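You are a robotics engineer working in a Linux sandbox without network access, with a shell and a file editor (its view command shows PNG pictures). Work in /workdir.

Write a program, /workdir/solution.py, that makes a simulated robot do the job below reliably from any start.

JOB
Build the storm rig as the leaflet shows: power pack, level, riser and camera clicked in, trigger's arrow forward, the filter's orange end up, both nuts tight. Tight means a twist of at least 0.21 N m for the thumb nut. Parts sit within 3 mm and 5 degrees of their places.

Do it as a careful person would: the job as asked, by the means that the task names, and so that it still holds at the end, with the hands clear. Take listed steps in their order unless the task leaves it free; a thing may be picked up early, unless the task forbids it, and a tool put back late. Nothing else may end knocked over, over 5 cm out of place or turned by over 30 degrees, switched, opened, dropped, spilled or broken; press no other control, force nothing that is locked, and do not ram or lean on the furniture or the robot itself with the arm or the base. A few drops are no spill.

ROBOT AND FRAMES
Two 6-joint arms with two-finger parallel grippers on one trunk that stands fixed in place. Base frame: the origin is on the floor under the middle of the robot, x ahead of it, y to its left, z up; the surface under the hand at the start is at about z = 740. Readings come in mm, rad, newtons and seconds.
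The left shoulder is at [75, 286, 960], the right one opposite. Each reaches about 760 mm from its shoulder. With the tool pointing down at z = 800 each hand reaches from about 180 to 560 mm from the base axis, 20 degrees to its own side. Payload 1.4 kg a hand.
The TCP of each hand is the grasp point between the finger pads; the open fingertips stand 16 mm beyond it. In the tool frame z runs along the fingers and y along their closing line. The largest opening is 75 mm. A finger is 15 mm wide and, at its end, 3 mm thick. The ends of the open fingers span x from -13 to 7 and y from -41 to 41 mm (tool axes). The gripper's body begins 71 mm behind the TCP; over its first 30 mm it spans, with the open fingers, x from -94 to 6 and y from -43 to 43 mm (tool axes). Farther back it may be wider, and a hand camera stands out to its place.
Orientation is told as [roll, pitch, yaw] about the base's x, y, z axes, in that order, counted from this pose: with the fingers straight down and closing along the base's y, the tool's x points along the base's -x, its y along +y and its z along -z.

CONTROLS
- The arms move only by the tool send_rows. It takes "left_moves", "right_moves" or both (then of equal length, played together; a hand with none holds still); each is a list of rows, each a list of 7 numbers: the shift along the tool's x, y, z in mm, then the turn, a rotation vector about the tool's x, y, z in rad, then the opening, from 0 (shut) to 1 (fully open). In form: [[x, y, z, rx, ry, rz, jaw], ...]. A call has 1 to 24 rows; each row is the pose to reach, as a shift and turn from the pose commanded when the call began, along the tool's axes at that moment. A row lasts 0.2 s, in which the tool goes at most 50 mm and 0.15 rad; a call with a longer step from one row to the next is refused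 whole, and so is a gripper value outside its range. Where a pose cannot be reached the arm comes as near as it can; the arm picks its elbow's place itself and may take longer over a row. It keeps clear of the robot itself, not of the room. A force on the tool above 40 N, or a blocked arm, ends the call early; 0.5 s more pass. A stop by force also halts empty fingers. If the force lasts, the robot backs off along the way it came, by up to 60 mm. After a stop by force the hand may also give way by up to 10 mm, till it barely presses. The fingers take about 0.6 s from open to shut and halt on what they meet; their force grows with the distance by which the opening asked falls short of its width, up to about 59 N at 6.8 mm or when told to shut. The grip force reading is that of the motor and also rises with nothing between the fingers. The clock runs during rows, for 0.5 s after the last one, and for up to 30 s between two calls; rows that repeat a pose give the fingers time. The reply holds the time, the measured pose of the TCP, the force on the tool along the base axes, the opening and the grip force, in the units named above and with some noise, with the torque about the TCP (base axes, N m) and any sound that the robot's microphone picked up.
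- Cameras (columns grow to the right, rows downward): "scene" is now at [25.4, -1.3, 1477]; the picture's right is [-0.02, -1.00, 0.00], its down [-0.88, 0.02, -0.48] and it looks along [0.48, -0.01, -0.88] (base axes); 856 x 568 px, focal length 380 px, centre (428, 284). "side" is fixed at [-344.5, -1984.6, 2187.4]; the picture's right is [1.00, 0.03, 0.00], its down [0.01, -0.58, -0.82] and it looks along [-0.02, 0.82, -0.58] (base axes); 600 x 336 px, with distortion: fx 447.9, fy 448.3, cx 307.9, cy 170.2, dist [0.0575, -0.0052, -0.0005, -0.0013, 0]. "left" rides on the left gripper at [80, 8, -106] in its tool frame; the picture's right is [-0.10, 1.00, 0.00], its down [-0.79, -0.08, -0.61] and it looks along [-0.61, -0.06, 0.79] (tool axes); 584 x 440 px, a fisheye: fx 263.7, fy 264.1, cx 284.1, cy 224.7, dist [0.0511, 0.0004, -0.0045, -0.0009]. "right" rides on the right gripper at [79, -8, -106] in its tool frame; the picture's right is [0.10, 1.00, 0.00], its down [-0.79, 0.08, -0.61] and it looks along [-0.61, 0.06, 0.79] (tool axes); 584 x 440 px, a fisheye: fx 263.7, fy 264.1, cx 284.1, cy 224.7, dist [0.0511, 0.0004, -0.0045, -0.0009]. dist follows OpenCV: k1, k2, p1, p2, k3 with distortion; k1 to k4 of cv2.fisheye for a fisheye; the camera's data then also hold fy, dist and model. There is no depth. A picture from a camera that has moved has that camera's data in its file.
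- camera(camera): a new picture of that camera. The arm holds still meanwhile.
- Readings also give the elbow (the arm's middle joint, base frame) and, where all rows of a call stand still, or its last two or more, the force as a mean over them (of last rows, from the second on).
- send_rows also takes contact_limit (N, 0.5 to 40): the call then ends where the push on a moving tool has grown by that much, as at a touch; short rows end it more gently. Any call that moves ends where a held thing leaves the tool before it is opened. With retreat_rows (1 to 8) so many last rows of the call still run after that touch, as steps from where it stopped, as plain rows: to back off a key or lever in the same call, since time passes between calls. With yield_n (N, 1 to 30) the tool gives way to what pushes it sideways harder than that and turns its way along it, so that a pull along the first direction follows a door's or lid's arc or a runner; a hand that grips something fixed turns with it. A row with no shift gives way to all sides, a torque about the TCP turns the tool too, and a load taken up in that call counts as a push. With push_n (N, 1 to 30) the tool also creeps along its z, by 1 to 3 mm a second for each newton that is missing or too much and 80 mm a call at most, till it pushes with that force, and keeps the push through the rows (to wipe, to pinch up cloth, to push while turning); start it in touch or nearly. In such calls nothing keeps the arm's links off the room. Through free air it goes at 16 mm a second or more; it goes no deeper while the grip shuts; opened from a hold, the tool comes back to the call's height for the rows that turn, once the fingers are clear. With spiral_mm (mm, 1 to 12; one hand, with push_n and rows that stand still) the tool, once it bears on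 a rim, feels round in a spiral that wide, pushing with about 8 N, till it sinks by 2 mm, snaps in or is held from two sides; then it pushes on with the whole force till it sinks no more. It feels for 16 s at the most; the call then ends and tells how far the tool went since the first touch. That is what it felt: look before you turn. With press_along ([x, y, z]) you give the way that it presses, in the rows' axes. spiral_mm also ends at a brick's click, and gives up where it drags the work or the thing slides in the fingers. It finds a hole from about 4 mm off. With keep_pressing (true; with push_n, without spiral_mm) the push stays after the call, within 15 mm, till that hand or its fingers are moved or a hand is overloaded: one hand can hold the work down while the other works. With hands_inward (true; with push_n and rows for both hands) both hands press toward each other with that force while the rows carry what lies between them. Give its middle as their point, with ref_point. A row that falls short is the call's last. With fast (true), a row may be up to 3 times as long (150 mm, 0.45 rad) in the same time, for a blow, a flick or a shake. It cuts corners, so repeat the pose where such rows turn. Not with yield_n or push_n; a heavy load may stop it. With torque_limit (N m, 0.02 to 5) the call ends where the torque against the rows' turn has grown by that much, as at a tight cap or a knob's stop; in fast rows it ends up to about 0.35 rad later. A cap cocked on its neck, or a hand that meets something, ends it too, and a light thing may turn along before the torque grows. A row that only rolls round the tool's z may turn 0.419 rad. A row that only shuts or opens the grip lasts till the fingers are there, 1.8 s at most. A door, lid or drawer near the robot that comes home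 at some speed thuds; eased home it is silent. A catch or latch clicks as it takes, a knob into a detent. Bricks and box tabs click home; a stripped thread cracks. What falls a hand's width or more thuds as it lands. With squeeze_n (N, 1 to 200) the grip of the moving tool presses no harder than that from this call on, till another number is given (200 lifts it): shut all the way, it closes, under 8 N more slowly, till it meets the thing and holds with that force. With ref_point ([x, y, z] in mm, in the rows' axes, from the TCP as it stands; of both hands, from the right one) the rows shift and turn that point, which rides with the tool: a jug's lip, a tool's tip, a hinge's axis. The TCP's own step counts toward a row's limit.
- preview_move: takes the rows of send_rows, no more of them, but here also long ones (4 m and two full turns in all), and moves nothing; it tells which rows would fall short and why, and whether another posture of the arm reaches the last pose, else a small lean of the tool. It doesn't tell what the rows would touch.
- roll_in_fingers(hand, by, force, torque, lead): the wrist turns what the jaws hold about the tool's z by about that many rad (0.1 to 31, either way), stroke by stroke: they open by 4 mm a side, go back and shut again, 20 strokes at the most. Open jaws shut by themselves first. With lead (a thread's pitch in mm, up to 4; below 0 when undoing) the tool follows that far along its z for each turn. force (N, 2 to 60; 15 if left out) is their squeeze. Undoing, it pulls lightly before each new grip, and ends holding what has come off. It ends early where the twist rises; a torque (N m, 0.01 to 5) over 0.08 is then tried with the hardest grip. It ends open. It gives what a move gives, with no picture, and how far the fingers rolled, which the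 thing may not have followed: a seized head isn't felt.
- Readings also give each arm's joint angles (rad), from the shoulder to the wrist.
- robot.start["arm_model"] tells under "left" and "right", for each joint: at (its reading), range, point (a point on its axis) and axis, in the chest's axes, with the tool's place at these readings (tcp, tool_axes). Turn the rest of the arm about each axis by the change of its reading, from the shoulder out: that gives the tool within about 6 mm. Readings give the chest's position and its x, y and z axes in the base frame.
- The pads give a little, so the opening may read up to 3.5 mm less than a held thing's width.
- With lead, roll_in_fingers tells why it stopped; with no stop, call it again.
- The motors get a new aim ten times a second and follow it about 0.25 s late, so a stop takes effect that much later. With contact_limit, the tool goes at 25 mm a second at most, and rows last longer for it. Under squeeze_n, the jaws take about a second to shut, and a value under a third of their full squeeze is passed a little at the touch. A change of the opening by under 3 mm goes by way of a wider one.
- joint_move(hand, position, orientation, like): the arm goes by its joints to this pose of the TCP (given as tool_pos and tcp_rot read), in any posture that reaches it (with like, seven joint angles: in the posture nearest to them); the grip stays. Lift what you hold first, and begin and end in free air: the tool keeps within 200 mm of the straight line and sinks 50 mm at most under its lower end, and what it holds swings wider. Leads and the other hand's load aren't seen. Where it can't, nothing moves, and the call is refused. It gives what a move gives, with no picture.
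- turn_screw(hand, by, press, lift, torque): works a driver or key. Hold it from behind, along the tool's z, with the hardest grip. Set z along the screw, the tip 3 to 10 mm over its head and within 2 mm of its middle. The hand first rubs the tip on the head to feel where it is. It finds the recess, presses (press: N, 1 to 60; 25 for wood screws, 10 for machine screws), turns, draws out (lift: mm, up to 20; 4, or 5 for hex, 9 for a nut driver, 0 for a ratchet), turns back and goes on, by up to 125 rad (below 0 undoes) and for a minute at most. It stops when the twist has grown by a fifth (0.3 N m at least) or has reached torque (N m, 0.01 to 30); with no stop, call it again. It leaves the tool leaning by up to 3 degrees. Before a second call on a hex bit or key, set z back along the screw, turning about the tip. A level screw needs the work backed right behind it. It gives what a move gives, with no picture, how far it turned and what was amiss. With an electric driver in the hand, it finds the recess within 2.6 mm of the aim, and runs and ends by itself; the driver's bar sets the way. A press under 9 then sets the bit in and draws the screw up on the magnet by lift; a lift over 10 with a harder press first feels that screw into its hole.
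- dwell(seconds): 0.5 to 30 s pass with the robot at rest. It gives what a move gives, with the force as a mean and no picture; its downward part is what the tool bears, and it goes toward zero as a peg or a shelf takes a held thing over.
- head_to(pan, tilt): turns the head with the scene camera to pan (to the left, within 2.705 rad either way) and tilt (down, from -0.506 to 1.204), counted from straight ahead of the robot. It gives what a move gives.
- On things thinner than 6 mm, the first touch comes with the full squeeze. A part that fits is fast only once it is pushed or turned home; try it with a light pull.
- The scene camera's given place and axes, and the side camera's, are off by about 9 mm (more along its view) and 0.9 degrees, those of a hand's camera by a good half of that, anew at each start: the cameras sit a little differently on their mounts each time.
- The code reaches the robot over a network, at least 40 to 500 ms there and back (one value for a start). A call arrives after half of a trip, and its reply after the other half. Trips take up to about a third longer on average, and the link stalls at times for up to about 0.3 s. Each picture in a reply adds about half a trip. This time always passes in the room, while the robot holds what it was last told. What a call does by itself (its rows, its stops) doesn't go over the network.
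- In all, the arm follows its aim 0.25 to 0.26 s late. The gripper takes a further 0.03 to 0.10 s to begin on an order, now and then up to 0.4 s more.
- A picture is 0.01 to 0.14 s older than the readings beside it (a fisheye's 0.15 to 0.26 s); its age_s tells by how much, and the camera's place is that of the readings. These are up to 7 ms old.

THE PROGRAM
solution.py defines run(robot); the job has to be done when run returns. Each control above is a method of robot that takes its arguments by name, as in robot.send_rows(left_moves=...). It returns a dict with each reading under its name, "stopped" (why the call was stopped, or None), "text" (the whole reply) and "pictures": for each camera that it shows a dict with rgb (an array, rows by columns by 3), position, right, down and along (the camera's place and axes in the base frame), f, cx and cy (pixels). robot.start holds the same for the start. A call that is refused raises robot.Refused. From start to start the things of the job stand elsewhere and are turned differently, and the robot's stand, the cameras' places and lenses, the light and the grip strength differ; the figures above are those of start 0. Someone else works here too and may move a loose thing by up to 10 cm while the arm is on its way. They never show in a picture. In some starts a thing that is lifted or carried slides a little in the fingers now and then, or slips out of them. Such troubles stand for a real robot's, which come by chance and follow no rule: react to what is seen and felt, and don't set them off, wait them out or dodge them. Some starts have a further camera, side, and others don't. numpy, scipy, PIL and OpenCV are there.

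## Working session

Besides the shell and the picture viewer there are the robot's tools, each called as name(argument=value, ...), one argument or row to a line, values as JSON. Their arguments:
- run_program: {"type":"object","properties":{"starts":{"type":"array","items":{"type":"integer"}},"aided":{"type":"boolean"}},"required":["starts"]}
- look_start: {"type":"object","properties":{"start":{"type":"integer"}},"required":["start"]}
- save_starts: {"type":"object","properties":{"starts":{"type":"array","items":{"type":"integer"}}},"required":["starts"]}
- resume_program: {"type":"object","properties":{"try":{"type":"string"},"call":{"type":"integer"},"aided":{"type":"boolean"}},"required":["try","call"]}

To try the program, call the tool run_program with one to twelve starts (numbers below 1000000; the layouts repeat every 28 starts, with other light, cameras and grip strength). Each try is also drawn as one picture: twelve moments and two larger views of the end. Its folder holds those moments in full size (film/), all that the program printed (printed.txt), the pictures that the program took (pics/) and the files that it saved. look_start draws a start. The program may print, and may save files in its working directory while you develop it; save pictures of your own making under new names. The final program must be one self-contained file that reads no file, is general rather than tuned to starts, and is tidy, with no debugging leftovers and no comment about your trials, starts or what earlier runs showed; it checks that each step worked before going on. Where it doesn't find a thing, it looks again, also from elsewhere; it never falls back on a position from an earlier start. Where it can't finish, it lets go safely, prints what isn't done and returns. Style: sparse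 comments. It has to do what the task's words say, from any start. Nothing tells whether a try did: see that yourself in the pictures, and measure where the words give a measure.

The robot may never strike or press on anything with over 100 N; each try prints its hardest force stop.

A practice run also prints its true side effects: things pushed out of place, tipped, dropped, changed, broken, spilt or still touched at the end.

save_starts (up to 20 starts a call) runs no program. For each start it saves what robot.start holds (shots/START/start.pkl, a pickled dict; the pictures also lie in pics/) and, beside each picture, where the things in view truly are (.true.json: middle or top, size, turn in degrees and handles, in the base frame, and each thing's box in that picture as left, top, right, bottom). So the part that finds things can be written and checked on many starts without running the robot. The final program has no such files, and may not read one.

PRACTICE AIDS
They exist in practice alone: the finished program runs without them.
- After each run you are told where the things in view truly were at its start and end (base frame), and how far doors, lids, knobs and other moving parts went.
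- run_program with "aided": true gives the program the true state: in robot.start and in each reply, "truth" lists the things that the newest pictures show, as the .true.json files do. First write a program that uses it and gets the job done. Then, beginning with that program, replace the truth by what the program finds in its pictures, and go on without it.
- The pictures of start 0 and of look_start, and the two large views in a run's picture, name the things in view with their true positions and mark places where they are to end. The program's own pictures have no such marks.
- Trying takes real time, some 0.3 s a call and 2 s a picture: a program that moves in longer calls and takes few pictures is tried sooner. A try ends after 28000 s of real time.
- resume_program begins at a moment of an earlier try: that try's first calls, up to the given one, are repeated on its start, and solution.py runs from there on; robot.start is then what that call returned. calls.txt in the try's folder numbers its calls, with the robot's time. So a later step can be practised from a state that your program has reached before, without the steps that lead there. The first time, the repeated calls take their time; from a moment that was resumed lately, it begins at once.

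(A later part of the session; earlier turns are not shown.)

```bash
cd /workdir && cat src/f_belief.py src/g_plan.py
```

```text
# ---------------------------------------------------------------- what the robot believes

class Belief:
    """A Kalman filter over the small errors of every frame: arms, cameras and things."""

    def __init__(self):
        self.frames, self.P = [], np.zeros((0, 0))

    def add(self, frame, spread):
        first = len(self.P)
        self.frames.append(frame)
        self.P = block_diag(self.P, np.diag(np.square(spread)))
        return np.arange(first, len(self.P))

    def relation(self, frame, base=None):
        """How the errors move `frame` against `base`, along the frame's own axes."""
        return adjoint(inv(frame.T)) @ (frame.jacobian() - (base.jacobian() if base else 0))

    def spread(self, frame, base=None):
        H = self.relation(frame, base)
        return H @ self.P @ H.T

    def correct(self, H, prior, shift, posterior):
        """Takes in that the quantity H, expected within `prior`, lies at `shift`, within `posterior`."""
        gain = self.P @ H.T @ np.linalg.inv(prior)
        self.P -= gain @ (prior - posterior) @ gain.T
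        self.P = (self.P + self.P.T) / 2
        change = gain @ shift
        for frame in self.frames:
            frame.nudge(change[frame.slot])

    def measure(self, H, miss, noise):
        S, N = H @ self.P @ H.T, np.diag(np.square(noise))
        self.correct(H, S + N, miss, 0 * N)

    def loosen(self, slot, spread, keep=1.0):
        keep = np.broadcast_to(keep, len(slot))
        self.P[slot] *= keep[:, None]
        self.P[:, slot] *= keep
        self.P[slot, slot] += np.square(spread)


class Frame:
    """A pose on a parent frame, or in the room."""

    def __init__(self, belief, local, spread, parent=None):
        self.belief, self.local, self.parent = belief, local, parent
        self.slot = belief.add(self, spread)

    @property
    def T(self):
        return self.parent.T @ self.local if self.parent else self.local

    def jacobian(self):
        J = self.parent.jacobian() if self.parent else np.zeros((6, len(self.belief.P)))
        J[:, self.slot] += adjoint(self.T)
        return J

    def nudge(self, change):
        self.local = self.local @ twist(change)

    def reset(self, parent, local, spread):
        self.parent, self.local = parent, local
        self.belief.loosen(self.slot, spread, keep=0)

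    def hand_over(self, parent, spread):
        H, P = self.belief.relation(self, parent), self.belief.P
        P[self.slot] = H @ P
        P[:, self.slot] = P @ H.T
        self.parent, self.local = parent, inv(parent.T) @ self.T if parent else self.T
        self.belief.loosen(self.slot, spread)

    def rides_on(self, other):
        return self is other or isinstance(self.parent, Frame) and self.parent.rides_on(other) or self.parent is other


class Thing(Frame):
    def __init__(self, belief, kind):
        super().__init__(belief, np.eye(4), np.zeros(6))
        self.kind, self.shape = kind, kind.shape
        self.known = self.examined = self.seated = False

    def doubt(self, base):
        """By how much its outside may lie off against another frame, in mm."""
        v = np.diag(self.belief.spread(self, base))
        return 1.5 * np.sqrt(v[:2].max() + (0 if self.kind.round else v[5] * self.shape.hi[:2].max() ** 2))


class Arm:
    def __init__(self, belief, name):
        self.belief, self.name, self.side = belief, name, 1 if name == 'right' else -1
        self.kin = Kinematics(self.side, Kinematics.MEAN)
        self.slot = belief.add(self, Kinematics.SPREAD)
        self.q, self.opening, self.jaw = np.zeros(6), FULL_OPENING, FULL_OPENING
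        self.held = self.grip = self.camera = None
        self.nudge(0)
        self.grasp = Frame(belief, np.eye(4), np.zeros(6), self)

    def nudge(self, change):
        self.kin = Kinematics(self.side, self.kin.values + change)
        self.T, self.rates = self.kin.frames(self.q)[3], None

    def jacobian(self):
        if self.rates is None:
            others = Kinematics(self.side, self.kin.values + 1e-5 * np.eye(len(self.slot)))
            self.rates = untwist(others.frames(self.q)[3] @ inv(self.T)).T / 1e-5
        J = np.zeros((6, len(self.belief.P)))
        J[:, self.slot] = self.rates
        return J

    def forget(self, part, keep, spread):
        change = np.zeros(len(self.slot))
        change[part] = self.kin.values[part] * (keep - 1)
        self.belief.loosen(self.slot[part], spread, keep)
        self.nudge(change)

    def read(self, told):
        """Takes a new reading of the tool's pose. The play in a joint changes as the joint turns."""
        q = joint_angles(self.side, told)
        keep, self.q = np.exp(-np.abs(q - self.q) / 0.03), q
        self.forget(Kinematics.SLACK, keep, Kinematics.SPREAD[Kinematics.SLACK] * np.sqrt(1 - keep ** 2))

    def bear(self, mass):
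        self.forget(Kinematics.LOAD, 0.0, 0.015 * mass * (Kinematics.SPREAD[Kinematics.SAG] > 0))

    def told(self, q):
        return link_frames(self.side, q)[3]


# ---------------------------------------------------------------- planning

Way = namedtuple('Way', 'cost arm grip')
Ghost = namedtuple('Ghost', 'shape number')
BACK_OFF, HOVER, CRUISE = 55.0, 10.0, 18.0


def open_for(grip, play=9.0):
    return min(FULL_OPENING, grip.width + 2 * play)


@lru_cache(None)
def usable_grips(kind):
    """The grips at which the hand touches the part with its pads alone."""
    def free(grip, opening, backs, least):
        balls = hand_balls(opening)
        X = apply(grip.T @ pose(np.outer(backs, -EZ)), balls[:, :3])
        return (kind.shape.distance(X.reshape(-1, 3)).reshape(len(backs), -1) - balls[:, 3]).min() > least
    return [g for g in kind.grips if free(g, g.width + 1, [0], 0) and free(g, open_for(g), range(0, 60, 8), 1.5)]


def distances(layout, X, r, horizon=45.0):
    """From balls at X (..., 3) to the table and to a layout: {thing: (pose, doubt)}."""
    shape, r = X.shape[:-1], np.broadcast_to(r, X.shape[:-1]).ravel()
    X = X.reshape(-1, 3)
    d = np.full(len(X), horizon)
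    for thing, (T, doubt) in layout.items():
        s = thing.shape
        local = (X - T[:3, 3]) @ T[:3, :3]
        outside = np.maximum(s.lo - local, local - s.hi)
        near = np.flatnonzero(np.maximum(np.maximum(outside[:, 0], outside[:, 1]), outside[:, 2]) - r - doubt < d)
        if len(near):
            d[near] = np.minimum(d[near], s.distance(local[near]) - r[near] - doubt)
    return d.reshape(shape)


def arm_balls(arm, q, opening, load=()):
    """Places (n, m, 3) and radii of the balls that fill the hand, its load, the wrist and the forearm."""
    upper, fore, wrist, tool = arm.kin.frames(q)
    hand = np.vstack([hand_balls(opening), np.c_[np.reshape(load, (-1, 3)), np.zeros(len(load))]])
    groups = ((tool, hand), (wrist, WRIST_BALLS), (fore, FOREARM_BALLS))
    X = np.concatenate([apply(T, B[:, :3]) for T, B in groups], 1)
    return X, np.concatenate([B[:, 3] for _, B in groups]), len(hand), (upper[:, :3, 3], fore[:, :3, 3])


def clearance(arm, q, opening, layout, load=(), other=None):
    """How far the arm stays from things and from the table, and whether it keeps off the robot."""
    X, r, hand, upper_arm = arm_balls(arm, q, opening, load)
    things, table = distances(layout, X, r).min(1), (X[..., 2] - r).min(1) - TABLE
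    own = [SHELF.distance(X.reshape(-1, 3)).reshape(X.shape[:2]) - r,
           segment_distance(X, (-60, 0, 800), (-60, 0, 1600)) - r - 60,
           segment_distance(X[:, :hand], *upper_arm) - r[:hand] - 38]
    own += [segment_distance(X[:, :hand + 1], (60, y, 860), (60, y, 958)) - r[:hand + 1] - 72 for y in (-300, 300)]
    if other is not None:
        frames = other.kin.frames(other.q)
        joints = [f[:3, 3] for f in frames[:3]] + [apply(frames[3], (0, 0, -60))]
        own += [segment_distance(X, a, b) - r - size for a, b, size in zip(joints, joints[1:], (60, 100, 115))]
    return things, table, np.min([d.min(1) for d in own], 0)


def grip_costs(arm, grip, kind, T, layout, offsets, play=9.0):
    """For each twin of a part at T: the cost of holding it by `grip`, also when it is moved by `offsets`."""
    tools = kind.twins @ grip.T
    backs = tools[:, None] @ pose(np.outer([0.35, 0.7, 1], -BACK_OFF * EZ))
    carried = pose(offsets) @ tools[:, None]
    q = arm.kin.joints(T @ np.concatenate([carried, pose(offsets[0]) @ backs], 1))
    room = joint_room(q).min(1)
    costs, fit = np.full(len(tools), np.inf), np.flatnonzero(room > 0.035)
    if len(fit):
        things, table, own = (d.reshape(len(fit), -1).min(1)
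                              for d in clearance(arm, q[fit].reshape(-1, 6), open_for(grip, play), layout))
        cost = grip.cost + 2 * np.clip(1 - room[fit] / 0.35, 0, 1) ** 2 + 3 * np.clip(1 - things / 14, 0, 1) ** 2
        costs[fit] = np.where((things > 1.5) & (table > 1.5) & (own > 0), cost, np.inf)
    return costs


def lift_offsets(kind):
    return np.outer([0, 0.5, 1], (kind.lift + HOVER) * EZ)


def seat_offsets(kind):
    start = kind.entry + HOVER * unit(kind.entry)
    return np.array([kind.drop * EZ, (kind.drop * EZ + start) / 2, start, start + 10 * EZ])


def pick_costs(arm, grip, kind, T, layout):
    return grip_costs(arm, grip, kind, T, layout, lift_offsets(kind))


def seat_costs(arm, grip, kind, T, layout):
    return grip_costs(arm, grip, kind, T, layout, seat_offsets(kind), 4.0)


def ways(costs, arms, kind, T, layout, fine=False):
    """The cost of each (arm, number of a grip) that works at T."""
    found = {(arm, k): costs(arm, grip, kind, T, layout).min()
             for arm in arms for k, grip in enumerate(usable_grips(kind)) if grip.fine or not fine}
    return {key: cost for key, cost in found.items() if np.isfinite(cost)}


def best_way(kind, first, second):
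    both = [Way(first[arm, k] + second[arm, k], arm, usable_grips(kind)[k]) for arm, k in first if (arm, k) in second]
    return min(both, key=lambda way: way.cost, default=None)


def reach_costs(kind, keys, poses, offsets):
    """A quick bound from reach alone: the cost (poses, keys) of each (arm, number of a grip)."""
    costs = np.empty((len(poses), len(keys)))
    for i, (arm, k) in enumerate(keys):
        grip = usable_grips(kind)[k]
        tools = pose(offsets[[0, -1]])[:, None] @ kind.twins[::2 if kind.round else 1] @ grip.T
        room = joint_room(arm.kin.joints(poses[:, None, None] @ tools)).min(1).max(1)
        costs[:, i] = np.where(room > 0.05, grip.cost + 2 * np.clip(1 - room / 0.35, 0, 1) ** 2, np.inf)
    return costs


def without(layout, *things):
    return {t: place for t, place in layout.items() if not any(t.rides_on(thing) for thing in things)}


def footprint(shape):
    points = shape.skin[np.unique(np.round(shape.skin[:, :2] / 16), axis=0, return_index=True)[1]]
    return points * (1, 1, 0)


def flat_distances(layout, X):
    """From points on the table to the outlines of things seen from above."""
    d = np.full(X.shape[:-1], np.inf)
    for thing, (T, doubt) in layout.items():
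        local = (X - T[:3, 3]) @ T[:3, :3]
        outside = np.maximum(thing.shape.lo - local, local - thing.shape.hi)[..., :2]
        d = np.minimum(d, norm(np.maximum(outside, 0)) + np.minimum(outside.max(-1), 0) - doubt)
    return d


def free_spots(kind, layout, table, rng, count=250):
    """Poses on the table with room around them, and how much."""
    x, y = rng.uniform(np.maximum(table[0], (200, -800)), np.minimum(table[1], (620, 800)), (count * 8, 2)).T
    poses = standing(x, y, rng.uniform(-PI, PI, len(x)))
    X = apply(poses, footprint(kind.shape))
    inside = np.minimum(X[..., :2] - table[0], table[1] - X[..., :2]).min((1, 2))
    room = np.minimum(flat_distances(layout, X).min(1), np.minimum(inside, X[..., 0].min(1) - 190) + 5)
    keep = np.flatnonzero(room > 18)[:count]
    return poses[keep], room[keep]


def stopover(kind, first, second, layout, kept_free, table, rng):
    """A spot on the table that one of the `first` ways can serve and one of the `second` can take from."""
    spots, room = free_spots(kind, {**layout, **kept_free}, table, rng)
    if not (first and second and len(spots)):
        return None, None
    sides = [sorted(found, key=found.get)[:14] for found in (first, second)]
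    bounds = [reach_costs(kind, keys, spots, lift_offsets(kind)) + [found[key] for key in keys]
              for found, keys in zip((first, second), sides)]
    extra = 2 * np.clip(1 - room / 60, 0, 1)
    bound = bounds[0].min(1) + bounds[1].min(1) + extra
    best = np.inf, None, None
    for i in np.argsort(bound)[:25]:
        if bound[i] >= best[0] - 0.5:
            break
        put, take = (best_way(kind, found, {(arm, k): pick_costs(arm, usable_grips(kind)[k], kind, spots[i], layout).min()
                                            for arm, k in (keys[j] for j in np.argsort(b[i])[:4])})
                     for found, keys, b in zip((first, second), sides, bounds))
        if put.cost + take.cost + extra[i] < best[0]:
            best = put.cost + take.cost + extra[i], put._replace(cost=put.cost + take.cost), spots[i]
    return best[1:]


def joint_line(arm, a, b, step=9.0):
    ends = arm.told(np.array([a, b]))
    length = norm(ends[0, :3, 3] - ends[1, :3, 3]) + 150 * norm(b - a)
    return np.linspace(a, b, int(length / step) + 2)


def route(arm, goal, opening, layout, load, other, rng, floor):
    """Joint readings that lead the arm to `goal`, closely spaced, and the room at each; None if there is no way."""
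    ends = np.array([arm.q, goal])
    tips = arm.kin.frames(ends)[3]

    def rooms(q):
        things, table, own = clearance(arm, q, opening, layout, load, other)
        return np.stack([things, table + TABLE - floor, own + CRUISE], 1)
    at_ends = rooms(ends)

    def fits(q):
        away = norm(arm.kin.frames(q)[3][:, None, :3, 3] - tips[:, :3, 3])
        needed = np.minimum(CRUISE, (at_ends - 1.5 + np.maximum(away - 10, 0)[..., None] * (0.25, 0.5, 0.25)).min(1))
        return (rooms(q) >= needed).all(1)

    for count in (0, 40, 160)[:2 if floor > TABLE else 3]:
        lifted = [arm.kin.joints(raised(T @ pose((0, 0, -back)), height))
                  for T in tips for back, height in ((0, 30), (0, 70), (0, 130), (50, 0), (90, 40))]
        mixed = ends[0] + rng.uniform(-0.15, 1.15, (count, 1)) * (goal - ends[0])
        mixed += rng.normal(size=(count, 6)) * 0.25 - rng.uniform(size=(count, 1)) * (0, 0.7, 0.3, -0.5, 0, 0)
        nodes = np.vstack([lifted, mixed])
        nodes = nodes[joint_room(nodes) > 0.03]
        nodes = np.vstack([ends, nodes[fits(nodes)] if len(nodes) else nodes])
        lengths = norm((nodes[:, None] - nodes) * (1, 1, 0.8, 0.5, 0.5, 0.4)) + 0.05
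        passed = set()
        for _ in range(40 + 2 * count):
            before = dijkstra(lengths, indices=1, return_predecessors=True)[1]
            if before[0] < 0:
                break
            chain = [0]
            while chain[-1] != 1:
                chain.append(before[chain[-1]])
            for a, b in zip(chain, chain[1:]):
                if (a, b) not in passed and not fits(joint_line(arm, nodes[a], nodes[b])).all():
                    lengths[a, b] = lengths[b, a] = np.inf
                    break
                passed.add((a, b))
            else:
                path = np.vstack([joint_line(arm, nodes[a], nodes[b], 4.0)[1:] for a, b in zip(chain, chain[1:])])
                return path, (rooms(path)[:, :2] + (0, floor - TABLE)).min(1)
    return None


def place_on_plate(step):
    _, under, at = STEPS[step]
    return pose(at) if under is None else place_on_plate(under) @ pose(at)


def slide(A, B, steps):
    """Poses on the table that lead from A to B."""
    s = np.linspace(0, 1, steps)
    x, y, z = (A[:3, 3] + np.outer(s, B[:3, 3] - A[:3, 3])).T
    return standing(x, y, yaw_of(A) + s * wrap(yaw_of(B) - yaw_of(A)), z)


def drag_way(arms, path, layout):
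    found = [Way(max(grip_costs(arm, grip, PLATE, T, layout, np.array([0 * EZ, 8 * EZ]))[0] for T in path), arm, grip)
             for arm in arms for grip in usable_grips(PLATE)
             if joint_room(arm.kin.joints(path @ grip.T)).min() > 0.1]
    return min((way for way in found if np.isfinite(way.cost)), key=lambda way: way.cost, default=None)


def wrist_play(arm, seats):
    """Over how many rad the hand can turn a nut at each of these seats."""
    tools = seats[..., None, :, :] @ pose(NUT.entry + 5 * EZ) @ NUT.twins @ usable_grips(NUT)[0].T
    return (joint_room(arm.kin.joints(tools)) > 0.08).sum(-1) * NUT.period


def plate_plan(arms, plate, layout, table):
    """Where the plate should lie for the hands to reach every seat, and which parts lie in its way."""
    here, yaws = plate.T, np.radians([-135, -120, -105, -90, -75, -60, -45])
    x, y, yaw = grid(np.arange(max(table[0][0] + 95, 300), 470, 20), np.arange(-420, 161, 20), [*yaws, yaw_of(here)]).T
    poses = np.vstack([here[None], standing(x, y, yaw)])
    nuts = [np.max([wrist_play(arm, poses @ place_on_plate(step)) for arm in arms], 0)
            for step in range(len(STEPS)) if STEPS[step][0] is NUT]
    poses, play = poses[np.min(nuts, 0) > 1.9], np.min(nuts, 0)[np.min(nuts, 0) > 1.9]
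    paths = np.array([slide(here, T, 9) for T in poses])
    cost = (norm(poses[:, :3, 3] - here[:3, 3]) / 250 + np.abs(wrap(yaw_of(poses) - yaw_of(here)))
            + np.minimum(4, 3 * wrap(yaw_of(poses) + PI / 2) ** 2) + 2 * np.clip(3.4 - play, 0, None))
    moved = norm((poses - here).reshape(-1, 16)) > 0
    corners = apply(poses, grid([-125, 125], [-85, 85], [0]))[..., :2]
    cost[moved & (np.minimum(corners - np.maximum(table[0], (195, -1000)), table[1] - corners).min((1, 2)) < 0)] = np.inf
    in_way = {}
    for thing, (T, doubt) in without(layout, plate).items():
        local = apply(inv(paths[:, 1:]), apply(T, footprint(thing.shape)))
        in_way[thing] = moved & ((np.abs(local[..., :2]) - (125, 85)).max(-1).min((1, 2)) < 10 + doubt)
        shiftable = thing.kind.grips and thing.parent is None
        cost[in_way[thing]] += 1.3 + thing.shape.reach / 60 if shiftable else np.inf
    best = np.argsort(cost + moved)[:70]
    best = best[np.isfinite(cost[best])]
    cost += moved
    for kind in (HOLDER, TRIGGER, DARK_FILTER, TALL_FILTER, POST, ROOF):
        keys = [(arm, k) for arm in arms for k, grip in enumerate(usable_grips(kind)) if grip.fine]
        steps = [step for step in range(len(STEPS)) if STEPS[step][0] is kind]
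        parts = [thing for thing in layout if thing.kind is kind]
        seats = [reach_costs(kind, keys, poses[best] @ place_on_plate(step), seat_offsets(kind)) for step in steps]
        relay = 12 if any(part.parent for part in parts) else 2.5
        picks = [np.minimum(reach_costs(kind, keys, part.T[None], lift_offsets(kind)), relay) for part in parts]
        cost[best] += np.min([sum((a + b).min(1) for a, b in zip(order, seats))
                              for order in itertools.permutations(picks)], 0)
    for i in sorted(best, key=cost.__getitem__):
        blockers = [thing for thing in in_way if in_way[thing][i]]
        if np.isfinite(cost[i]) and (not moved[i] or drag_way(arms, paths[i], without(layout, plate, *blockers))):
            return poses[i], blockers
    return here, []
```

```bash
cd /workdir && cat src/h_eyes.py src/i_hands.py
```

```text
# ---------------------------------------------------------------- seeing

Fit = namedtuple('Fit', 'M prior spread info merit')
# What gives a thing away: a colour, the heights at which it shows, and the width of that patch.
CUES = {PLATE: (YELLOW, [9], 200), ROOF: (SLATE, [3], 190), LEAFLET: (PAPER, [90, 130, 170], 250),
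        RISER: (BLUE, [35], 50), NUT: (RED, [10], 28), LEVEL: (LIME, [18], 18), TRIGGER: (ORANGE, [20], 36),
        FILTER_STAND: (AMBER, [85, 95], 40), CAMERA: (BLACK, [35], 100), POST_STAND: (STEEL, [40, 70, 100, 130], 14),
        PACK: (BLACK, [22], 50), WEIGHT: (GREY, [10], 48), HOLDER: (GREY, [10, 25, 45, 65], 50)}
KIT = [*CUES, WEIGHT, NUT]
IN_STANDS = {FILTER_STAND: [(DARK_FILTER, pose((0, -20.5, 5)) @ spin(0, 0.03)), (TALL_FILTER, pose((0, 20.5, 5)) @ spin(0, 0.03))],
             POST_STAND: [(POST, pose((-35, 0, 5))), (POST, pose((35, 0, 5)))]}
UPRIGHT = np.array([0.15, 0.002, 0.002])


def on_table(shift, turn):
    return np.r_[shift, shift, UPRIGHT, turn]


class Eyes:
    """Keeps track of the arms and of the things on the table."""

    def __init__(self, robot):
        self.robot, self.belief, self.rng = robot, Belief(), np.random.default_rng(0)
        self.arms = [Arm(self.belief, name) for name in ('left', 'right')]
        self.neck = Frame(self.belief, np.eye(4), np.zeros(6))
        self.head = Frame(self.belief, np.eye(4), [6, 6, 9, 0.012, 0.012, 0.012], self.neck)
        self.whites, self.table = {}, np.array([[200.0, -600], [750, 350]])
        self.take(robot.start)
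        for arm in self.arms:
            arm.mount = inv(arm.told(arm.q)) @ told_pose(robot.start['pictures'][arm.name])
            arm.camera = Frame(self.belief, arm.mount, [4, 4, 7, 0.007, 0.007, 0.007], arm)
        self.things = [Thing(self.belief, kind) for kind in sorted(KIT, key=KIT.index)]
        self.plate = self.things[0]
        for stand in self.things[:]:
            for kind, local in IN_STANDS.get(stand.kind, ()):
                self.things.append(Thing(self.belief, kind))
                self.things[-1].reset(stand, local, [1.2, 0.8, 0.4, 0.02, 0.006, 0.015])
                self.things[-1].known = True

    def take(self, reply):
        for arm in self.arms:
            turn = Rotation.from_euler('xyz', reply[arm.name + '_tcp_rot']).as_matrix()
            arm.read(pose(reply[arm.name + '_tool_pos'], turn) @ TOOL_DOWN)
            arm.opening = reply[arm.name + '_grip_width']
        return reply

    def present(self):
        return [t for t in self.things if all(u.known for u in self.things if t.rides_on(u))]

    def riders(self, thing):
        return [t for t in self.things if t.rides_on(thing) and t.known or t is thing]

    # -- pictures

    def picture(self, arm=None):
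        name = arm.name if arm else 'scene'
        return self.view(self.robot.camera(camera=name)['pictures'][name], arm)

    def view(self, picture, arm=None):
        if arm:
            arm.read(told_pose(picture) @ inv(arm.mount))
        else:
            self.neck.local = told_pose(picture)
        view = View(picture, arm.camera if arm else self.head)
        for other in self.arms:
            if other is not arm:
                hand = hand_balls(other.opening)
                for T, balls in zip(other.kin.frames(other.q), (UPPER_BALLS, FOREARM_BALLS, WRIST_BALLS, hand)):
                    view.block(apply(T, balls[:, :3]), balls[:, 3] + 3)
        spots = grid(*(np.linspace(40, n - 40, 34) for n in view.size))
        ground = self.ground(view, spots)
        bare = view.shows(spots) & (ground > self.table[0]).all(1) & (ground < self.table[1]).all(1)
        bare &= first_hits(self.scene(view), view.rays(spots))[1] < 0
        self.whites[arm] = view.balance(spots[bare], self.whites.get(arm, 150.0))
        return view

    @staticmethod
    def ground(view, uv):
        eye, rays = view.camera.T[:3, 3], view.rays(uv) @ view.camera.T[:3, :3].T
        return eye[:2] + rays[:, :2] * (TABLE - eye[2]) / np.minimum(rays[:, 2:], -0.01)

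    def scene(self, view, apart=()):
        to_camera, arm = inv(view.camera.T), view.camera.parent
        scene = [(t.shape, to_camera @ t.T) for t in self.present() if t not in apart] + [(SHELF, to_camera)]
        if arm in self.arms:
            own = fingers(FINGER_ROOTS, arm.opening) + ([] if arm in apart else fingers(FINGER_TIPS, arm.opening))
            scene += [(shape, to_camera @ arm.T @ L) for shape, L in own + [(GRIPPER_BODY, np.eye(4))]]
        return scene

    def match(self, view, thing):
        riders = self.riders(thing)
        return Match(view, [(t.shape, inv(thing.T) @ t.T) for t in riders], self.scene(view, riders))

    # -- following what is known

    def fit(self, match, M, spread, turns=None):
        """The best fit near M. `turns` are tried about the subject's z on top of its doubt."""
        size, J = match.size(M), match.pixel_rates(M)[1]
        loose = np.sqrt(np.diag(J @ spread @ J.T).max() + size ** 2 * np.diag(spread)[3:].max())
        starts = [(M, M)]
        if turns is not None or loose > 2:
            pace = np.clip(3.5 / size, 0.06, 0.2)
            count = int(min(2.5 * np.sqrt(spread[5, 5]), 0.5) / pace)
            found = sorted(match.search(M, spread, np.arange(-count, count + 1) * pace if turns is None else turns),
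                           key=lambda item: -item[0])
            starts = []
            for score, N in found:
                if score > 0.7 * found[0][0] and all(gap(N, other)[1] > 0.5 for other, _ in starts):
                    starts.append((N, M if turns is None else pose(M[:3, 3], N[:3, :3])))
        fits = []
        for N, prior in starts[:4]:
            reach = np.clip(min(2.5 * loose, size / 6), 3, 9)
            N, share, info = match.refine(N, prior, spread, np.geomspace(reach, 2, 3 + (reach > 5)))
            fits.append(Fit(N, prior, spread, info, share * np.sqrt(match.colours(N)[1])))
        return max(fits, key=lambda fit: fit.merit, default=Fit(M, M, spread, np.zeros((6, 6)), 0.0))

    def accept(self, view, frame, fit):
        after = np.linalg.inv(np.linalg.inv(fit.spread) + fit.info)
        self.belief.correct(self.belief.relation(frame, view.camera), fit.spread, untwist(inv(fit.prior) @ fit.M), after)

    def expected(self, view, frame):
        M = inv(view.camera.T) @ frame.T
        blur = norm(M[:3, 3]) / view.f[0]
        noise = np.r_[np.full(3, 0.1 + 0.25 * blur), np.full(3, 0.002 + 0.002 * blur)]
        return M, self.belief.spread(frame, view.camera) + np.diag(noise ** 2)

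    def see_fingers(self, view, arm):
        match = Match(view, fingers(FINGER_TIPS, arm.opening), self.scene(view, [arm]))
        M, spread = self.expected(view, arm)
        fit = self.fit(match, M, spread)
        if fit.merit > 0.5:
            self.accept(view, arm, fit)

    def track(self, view, thing, learn=True):
        """True if the thing shows where it is expected, False if it should but doesn't, None if it is out of sight."""
        match, (M, spread) = self.match(view, thing), self.expected(view, thing)
        in_sight = match.colours(M)[0]
        if in_sight < 0.15:
            return None
        fit = self.fit(match, M, spread)
        shift = untwist(inv(M) @ fit.M)
        surprise = shift @ np.linalg.solve(spread, shift)
        if fit.merit > 0.45 and surprise < (40 if fit.merit < 0.7 else 80):
            if learn:
                self.accept(view, thing, fit)
            return True
        return False if in_sight > 0.6 else None

    def middle(self, thing):
        return apply(thing.T, thing.shape.middle)

    def loose(self):
        return [t for t in self.things if t.known and t.parent is None]

    def look(self, arm, *subjects):
        """Follows what a hand's camera shows, the subjects each by itself. Gives the view and what was seen."""
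        view, seen = self.picture(arm), {}
        away = {t: norm(self.middle(t) - view.camera.T[:3, 3]) for t in self.loose() if t.kind is not LEAFLET}
        if not arm.held:
            self.see_fingers(view, arm)
        near = sorted((t for t in away if away[t] < 330 + 2 * t.shape.reach), key=lambda t: away[t] / t.shape.reach)
        racked = [t for t in self.things if t.parent in near and t.parent.kind in IN_STANDS]
        for thing in dict.fromkeys([*near, *racked, *subjects]):
            seen[thing] = self.track(view, thing)
        for thing in near:
            in_sight = self.match(view, thing).colours(inv(view.camera.T) @ thing.T)[0]
            if seen[thing] is False and any(seen.values()) or not thing.examined and in_sight > 0.7 and away[thing] < 340:
                seen[thing] = self.examine(view, thing, seen[thing])
        return view, seen

    def examine(self, view, thing, seen):
        """Makes sure which way round a thing stands, and looks for it if it has been moved."""
        match, spot = self.match(view, thing), self.middle(thing)[:2]
        merit = self.fit(match, *self.expected(view, thing)).merit if seen else 0.0
        if not (seen and thing.kind.round):
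            seen = self.find(view, thing, max(merit + 0.04, 0.55), [spot], 4) or seen or self.find(view, thing, 0.6)
        thing.examined = seen
        return seen

    # -- finding things

    def unexplained(self, view, apart=()):
        """A mask of the pixels that show the table's top or something on it that is not accounted for."""
        uv = grid(*(np.arange(1.5, n, 4) for n in view.size))
        rays = view.rays(uv)
        free = (first_hits(self.scene(view, apart), rays, -0.5)[1] < 0) & view.shows(uv)
        return cv2.resize(np.float32(free.reshape(len(np.unique(uv[:, 0])), -1).T), tuple(view.size)) > 0.9

    def likely_spots(self, view, thing, count):
        """Places on the table where the thing's telling colour shows and nothing known accounts for it."""
        colour, heights, width = CUES[thing.kind]
        xs, ys = (np.arange(a, b, 5.0) for a, b in zip(*self.table + ((-15,), (15,))))
        uv = view.pixel(grid(heights, xs, ys)[:, [1, 2, 0]] + TABLE * EZ)
        tones = view.sample(uv, view.tones)
        sign = np.max([likeness(tones, tone(np.multiply(colour[:3], shade))) for shade in (1, colour[3])], 0)
        sign *= np.clip(norm(tones - tone(np.ones(3))) / 0.15 - 0.5, 0, 1)
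        free = view.sample(uv, np.float32(self.unexplained(view, self.riders(thing))))
        if np.ptp(colour[:3]) < 0.05:
            ground = self.ground(view, uv)
            free *= ((ground > self.table[0] + 10) & (ground < self.table[1] - 10)).all(1)
        sign, free = (cv2.GaussianBlur(v.reshape(len(heights), len(xs), -1).mean(0), (0, 0), width / 16)
                      for v in (sign * free, free))
        sign /= 0.2 + 0.8 * free
        spots = []
        while len(spots) < count and sign.max() > 0.08:
            i, j = np.unravel_index(sign.argmax(), sign.shape)
            spots.append((xs[i], ys[j]))
            cv2.circle(sign, (int(j), int(i)), int(5 + width / 10), 0, -1)
        return spots

    def scan(self, view, thing, spot, shift):
        """The best fit of the thing standing about `spot`, turned any way."""
        match = self.match(view, thing)
        M = inv(view.camera.T) @ standing(*spot, 0) @ pose(-match.middle * (1, 1, 0))
        seen = adjoint(inv(view.camera.T @ M)) @ view.camera.jacobian()
        spread = seen @ self.belief.P @ seen.T + np.diag(np.square([shift, shift, 0.6, 0.006, 0.006, 0.15]))
        count = 1 if thing.kind.round else int(2 * PI / np.clip(6 / match.size(M), 0.13, 0.26)) + 1
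        return self.fit(match, M, spread, np.arange(count) * 2 * PI / count)

    def find(self, view, thing, merit, spots=None, shift=None):
        shift = shift or 4 + thing.shape.reach / 7
        spots = self.likely_spots(view, thing, 5) if spots is None else spots
        best = None
        for spot in spots:
            fit = self.scan(view, thing, spot, shift)
            in_sight = self.match(view, thing).colours(fit.M)[0]
            if in_sight > 0.35 and fit.merit * (0.7 + 0.3 * in_sight) > merit:
                best, merit = fit, fit.merit * (0.7 + 0.3 * in_sight)
            if merit > 0.8:
                break
        if best is None:
            return False
        T = view.camera.T @ best.M
        thing.reset(None, standing(T[0, 3], T[1, 3], yaw_of(T)), on_table(40, 0.3))
        thing.known = True
        M, spread = self.expected(view, thing)
        match = self.match(view, thing)
        N, _, info = match.refine(best.M, M, spread, (2,))
        self.accept(view, thing, Fit(N, M, spread, info, merit))
        return True

    def outline_table(self, view):
        """Finds the rectangle that takes in the most of the table's colour and the least of any other."""
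        xs, ys = np.arange(120, 1050, 8.0), np.arange(-1000, 800, 8.0)
        uv = view.pixel(grid(xs, ys, [TABLE]))
        off = np.abs(view.sample(uv, cv2.blur(view.tones, (3, 3))) - tone(np.ones(3)))
        gain = ((off < (0.6, 0.2, 0.2)).all(1) - 0.5) * view.sample(uv, np.float32(self.unexplained(view)))
        gain, spans = gain.reshape(len(xs), -1), [slice(None), slice(None)]
        for axis in (1, 0, 1, 0):
            total = np.cumsum(gain[spans[0]].sum(0) + 0.1 if axis else gain[:, spans[1]].sum(1) + 0.1)
            last = (total - np.minimum.accumulate(total)).argmax()
            spans[axis] = slice(total[:last + 1].argmin(), last + 1)
        if len(xs[spans[0]]) > 30 and len(ys[spans[1]]) > 60:
            self.table = np.array([xs[spans[0]][[0, -1]], ys[spans[1]][[0, -1]]]).T

    def find_missing(self, view, merits=(0.62, 0.48)):
        for merit in merits:
            for thing in self.things:
                if not thing.known and self.find(view, thing, merit):
                    thing.examined = False
                    if thing.kind is LEAFLET and view.camera is self.head:
                        self.outline_table(view)

    def survey(self):
        """Checks every thing with the head camera and looks for those that are missing."""
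        view = self.picture()
        if not self.plate.known:
            self.outline_table(view)
        for thing in self.loose():
            if self.track(view, thing, learn=False) is False and self.find(view, thing, 0.62):
                thing.examined = False
        self.find_missing(view)
        return view


# ---------------------------------------------------------------- moving

PARKED = np.array([-1.5, -0.1, 1.8, 1.3, 1.57, 0])
ROW_MM, ROW_RAD, ROWS = 44.0, 0.13, 24


def paced(start, poses, limits):
    """Picks rows from closely spaced poses, so that the hand starts and stops gently and keeps to the limits."""
    shift, turn = gap(np.vstack([start[None], poses[:-1]]), poses)
    steps = np.maximum(shift, turn * ROW_MM / ROW_RAD)
    gone = np.cumsum(steps)
    limits = np.minimum(limits, np.sqrt(36 + 18 * np.minimum(gone, gone[-1] - gone)))
    rows, spent = [], 0.0
    for i, cost in enumerate(steps / limits):
        if spent + cost > 1 and i:
            rows.append(poses[i - 1])
            spent = 0.0
        spent += cost
    return np.array(rows + [poses[-1]])


class Hands(Eyes):
    def other(self, arm):
        return self.arms[arm is self.arms[0]]

    def layout(self, base=None):
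        """The things that no hand holds, with their doubt against `base` or the plate."""
        free = [t for t in self.present() if not any(t.rides_on(arm) for arm in self.arms)]
        return {t: (t.T, min(t.doubt(base or self.plate), 20)) for t in free}

    def command(self, name, **arguments):
        try:
            return self.take(getattr(self.robot, name)(**arguments))
        except self.robot.Refused as refusal:
            raise Setback(f'a move was refused: {refusal}')

    def play(self, arm, rows, **options):
        """Sends rows: poses in the tool's axes."""
        rows = [[*row.tolist(), float(arm.jaw / FULL_OPENING)] for row in untwist(np.asarray(rows))]
        return self.command('send_rows', **{arm.name + '_moves': rows}, **options)

    def follow(self, arm, q, limits=ROW_MM, **options):
        """Runs along closely spaced joint readings. Gives the reply of a call that was stopped, else None."""
        poses = paced(arm.told(arm.q), arm.told(q), limits)
        poses = np.vstack([poses, poses[[-1, -1]]])
        for part in np.array_split(poses, -(-len(poses) // ROWS)):
            reply = self.play(arm, inv(arm.told(arm.q)) @ part, **options)
            if reply['stopped']:
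                return reply
            shift, turn = gap(arm.told(arm.q), part[-1])
            if shift > 25 or turn > 0.15:
                raise Setback(f'the {arm.name} arm fell short of its way')
        return None

    def straight(self, arm, T, speed=ROW_MM, **options):
        shift, turn = gap(arm.T, T)
        q = arm.kin.joints(line(arm.T, T, int(max(shift, 300 * turn)) + 1))
        if joint_room(q[-1]) < -0.01:
            raise Setback(f'the {arm.name} arm cannot reach there')
        return self.follow(arm, q, speed, **options)

    def reach(self, arm, T, within=0.6, speed=ROW_MM, **options):
        """Goes straight to T and takes up what the soft joints leave."""
        for _ in range(4):
            shift, turn = gap(arm.T, T)
            if max(shift, 120 * turn) < within:
                break
            if self.straight(arm, T, speed, **options):
                raise Setback(f'the {arm.name} hand met something on its way')

    def travel(self, arm, q):
        """Goes to joint readings, if it can at a height where nothing that has been moved can be in the way."""
        load = apply(inv(arm.T) @ arm.held.T, arm.held.shape.skin) if arm.held else ()
        for floor in (TABLE + 95, TABLE):
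            found = route(arm, q, max(arm.opening, arm.jaw), self.layout(), load, self.other(arm), self.rng, floor)
            if found:
                if self.follow(arm, found[0], np.clip(1.1 * found[1], 10, ROW_MM)):
                    raise Setback(f'the {arm.name} arm was stopped on its way')
                return
        raise Setback(f'no free way for the {arm.name} arm')

    def park(self, arm):
        if np.abs(arm.q - PARKED).max() > 0.1:
            self.travel(arm, PARKED)

    def go(self, arm, T):
        self.park(self.other(arm))
        self.travel(arm, arm.kin.joints(T))

    def set_jaw(self, arm, opening, **options):
        arm.jaw = opening
        return self.play(arm, [np.eye(4)], **options)

    def swing_clear(self):
        """Lifts both hands over anything that may stand on the table and swings them aside."""
        for arm in self.arms:
            high = np.clip(arm.q - (0, 0.22, 0, 0, 0, 0), *(LIMITS + (0.05, -0.05)).T)
            q = np.vstack([joint_line(arm, arm.q, high, 4.0)[1:], joint_line(arm, high, PARKED, 4.0)[1:]])
            if self.follow(arm, q):
                raise Setback(f'the {arm.name} arm met something on its way')

    def viewpoints(self, arm, point, distances, count=160):
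        """Joint readings at which the hand's camera has a free view of a point."""
        heading = np.arctan2(point[1] + 300 * arm.side, point[0] - 60)
        yaw, tilt, across, up, distance = self.rng.uniform([-1.1, -0.15, -0.4, 0.15, distances[0]],
                                                           [1.1, 0.75, 0.4, 0.5, distances[1]], (count, 5)).T
        cameras = spin(2, heading + yaw) @ spin(1, -tilt) @ TOOL_DOWN @ arm.camera.local
        rays = (cameras[:, :3, :3] @ unit(np.c_[across, -up, np.ones(count)])[..., None])[..., 0]
        cameras[:, :3, 3] = point - distance[:, None] * rays
        q = arm.kin.joints(cameras @ inv(arm.camera.local))
        q = q[joint_room(q) > 0.15]
        if len(q):
            things, table, own = clearance(arm, q, FULL_OPENING, self.layout())
            q = q[(things > 22) & (table > 45) & (own > 10)]
        return q
```

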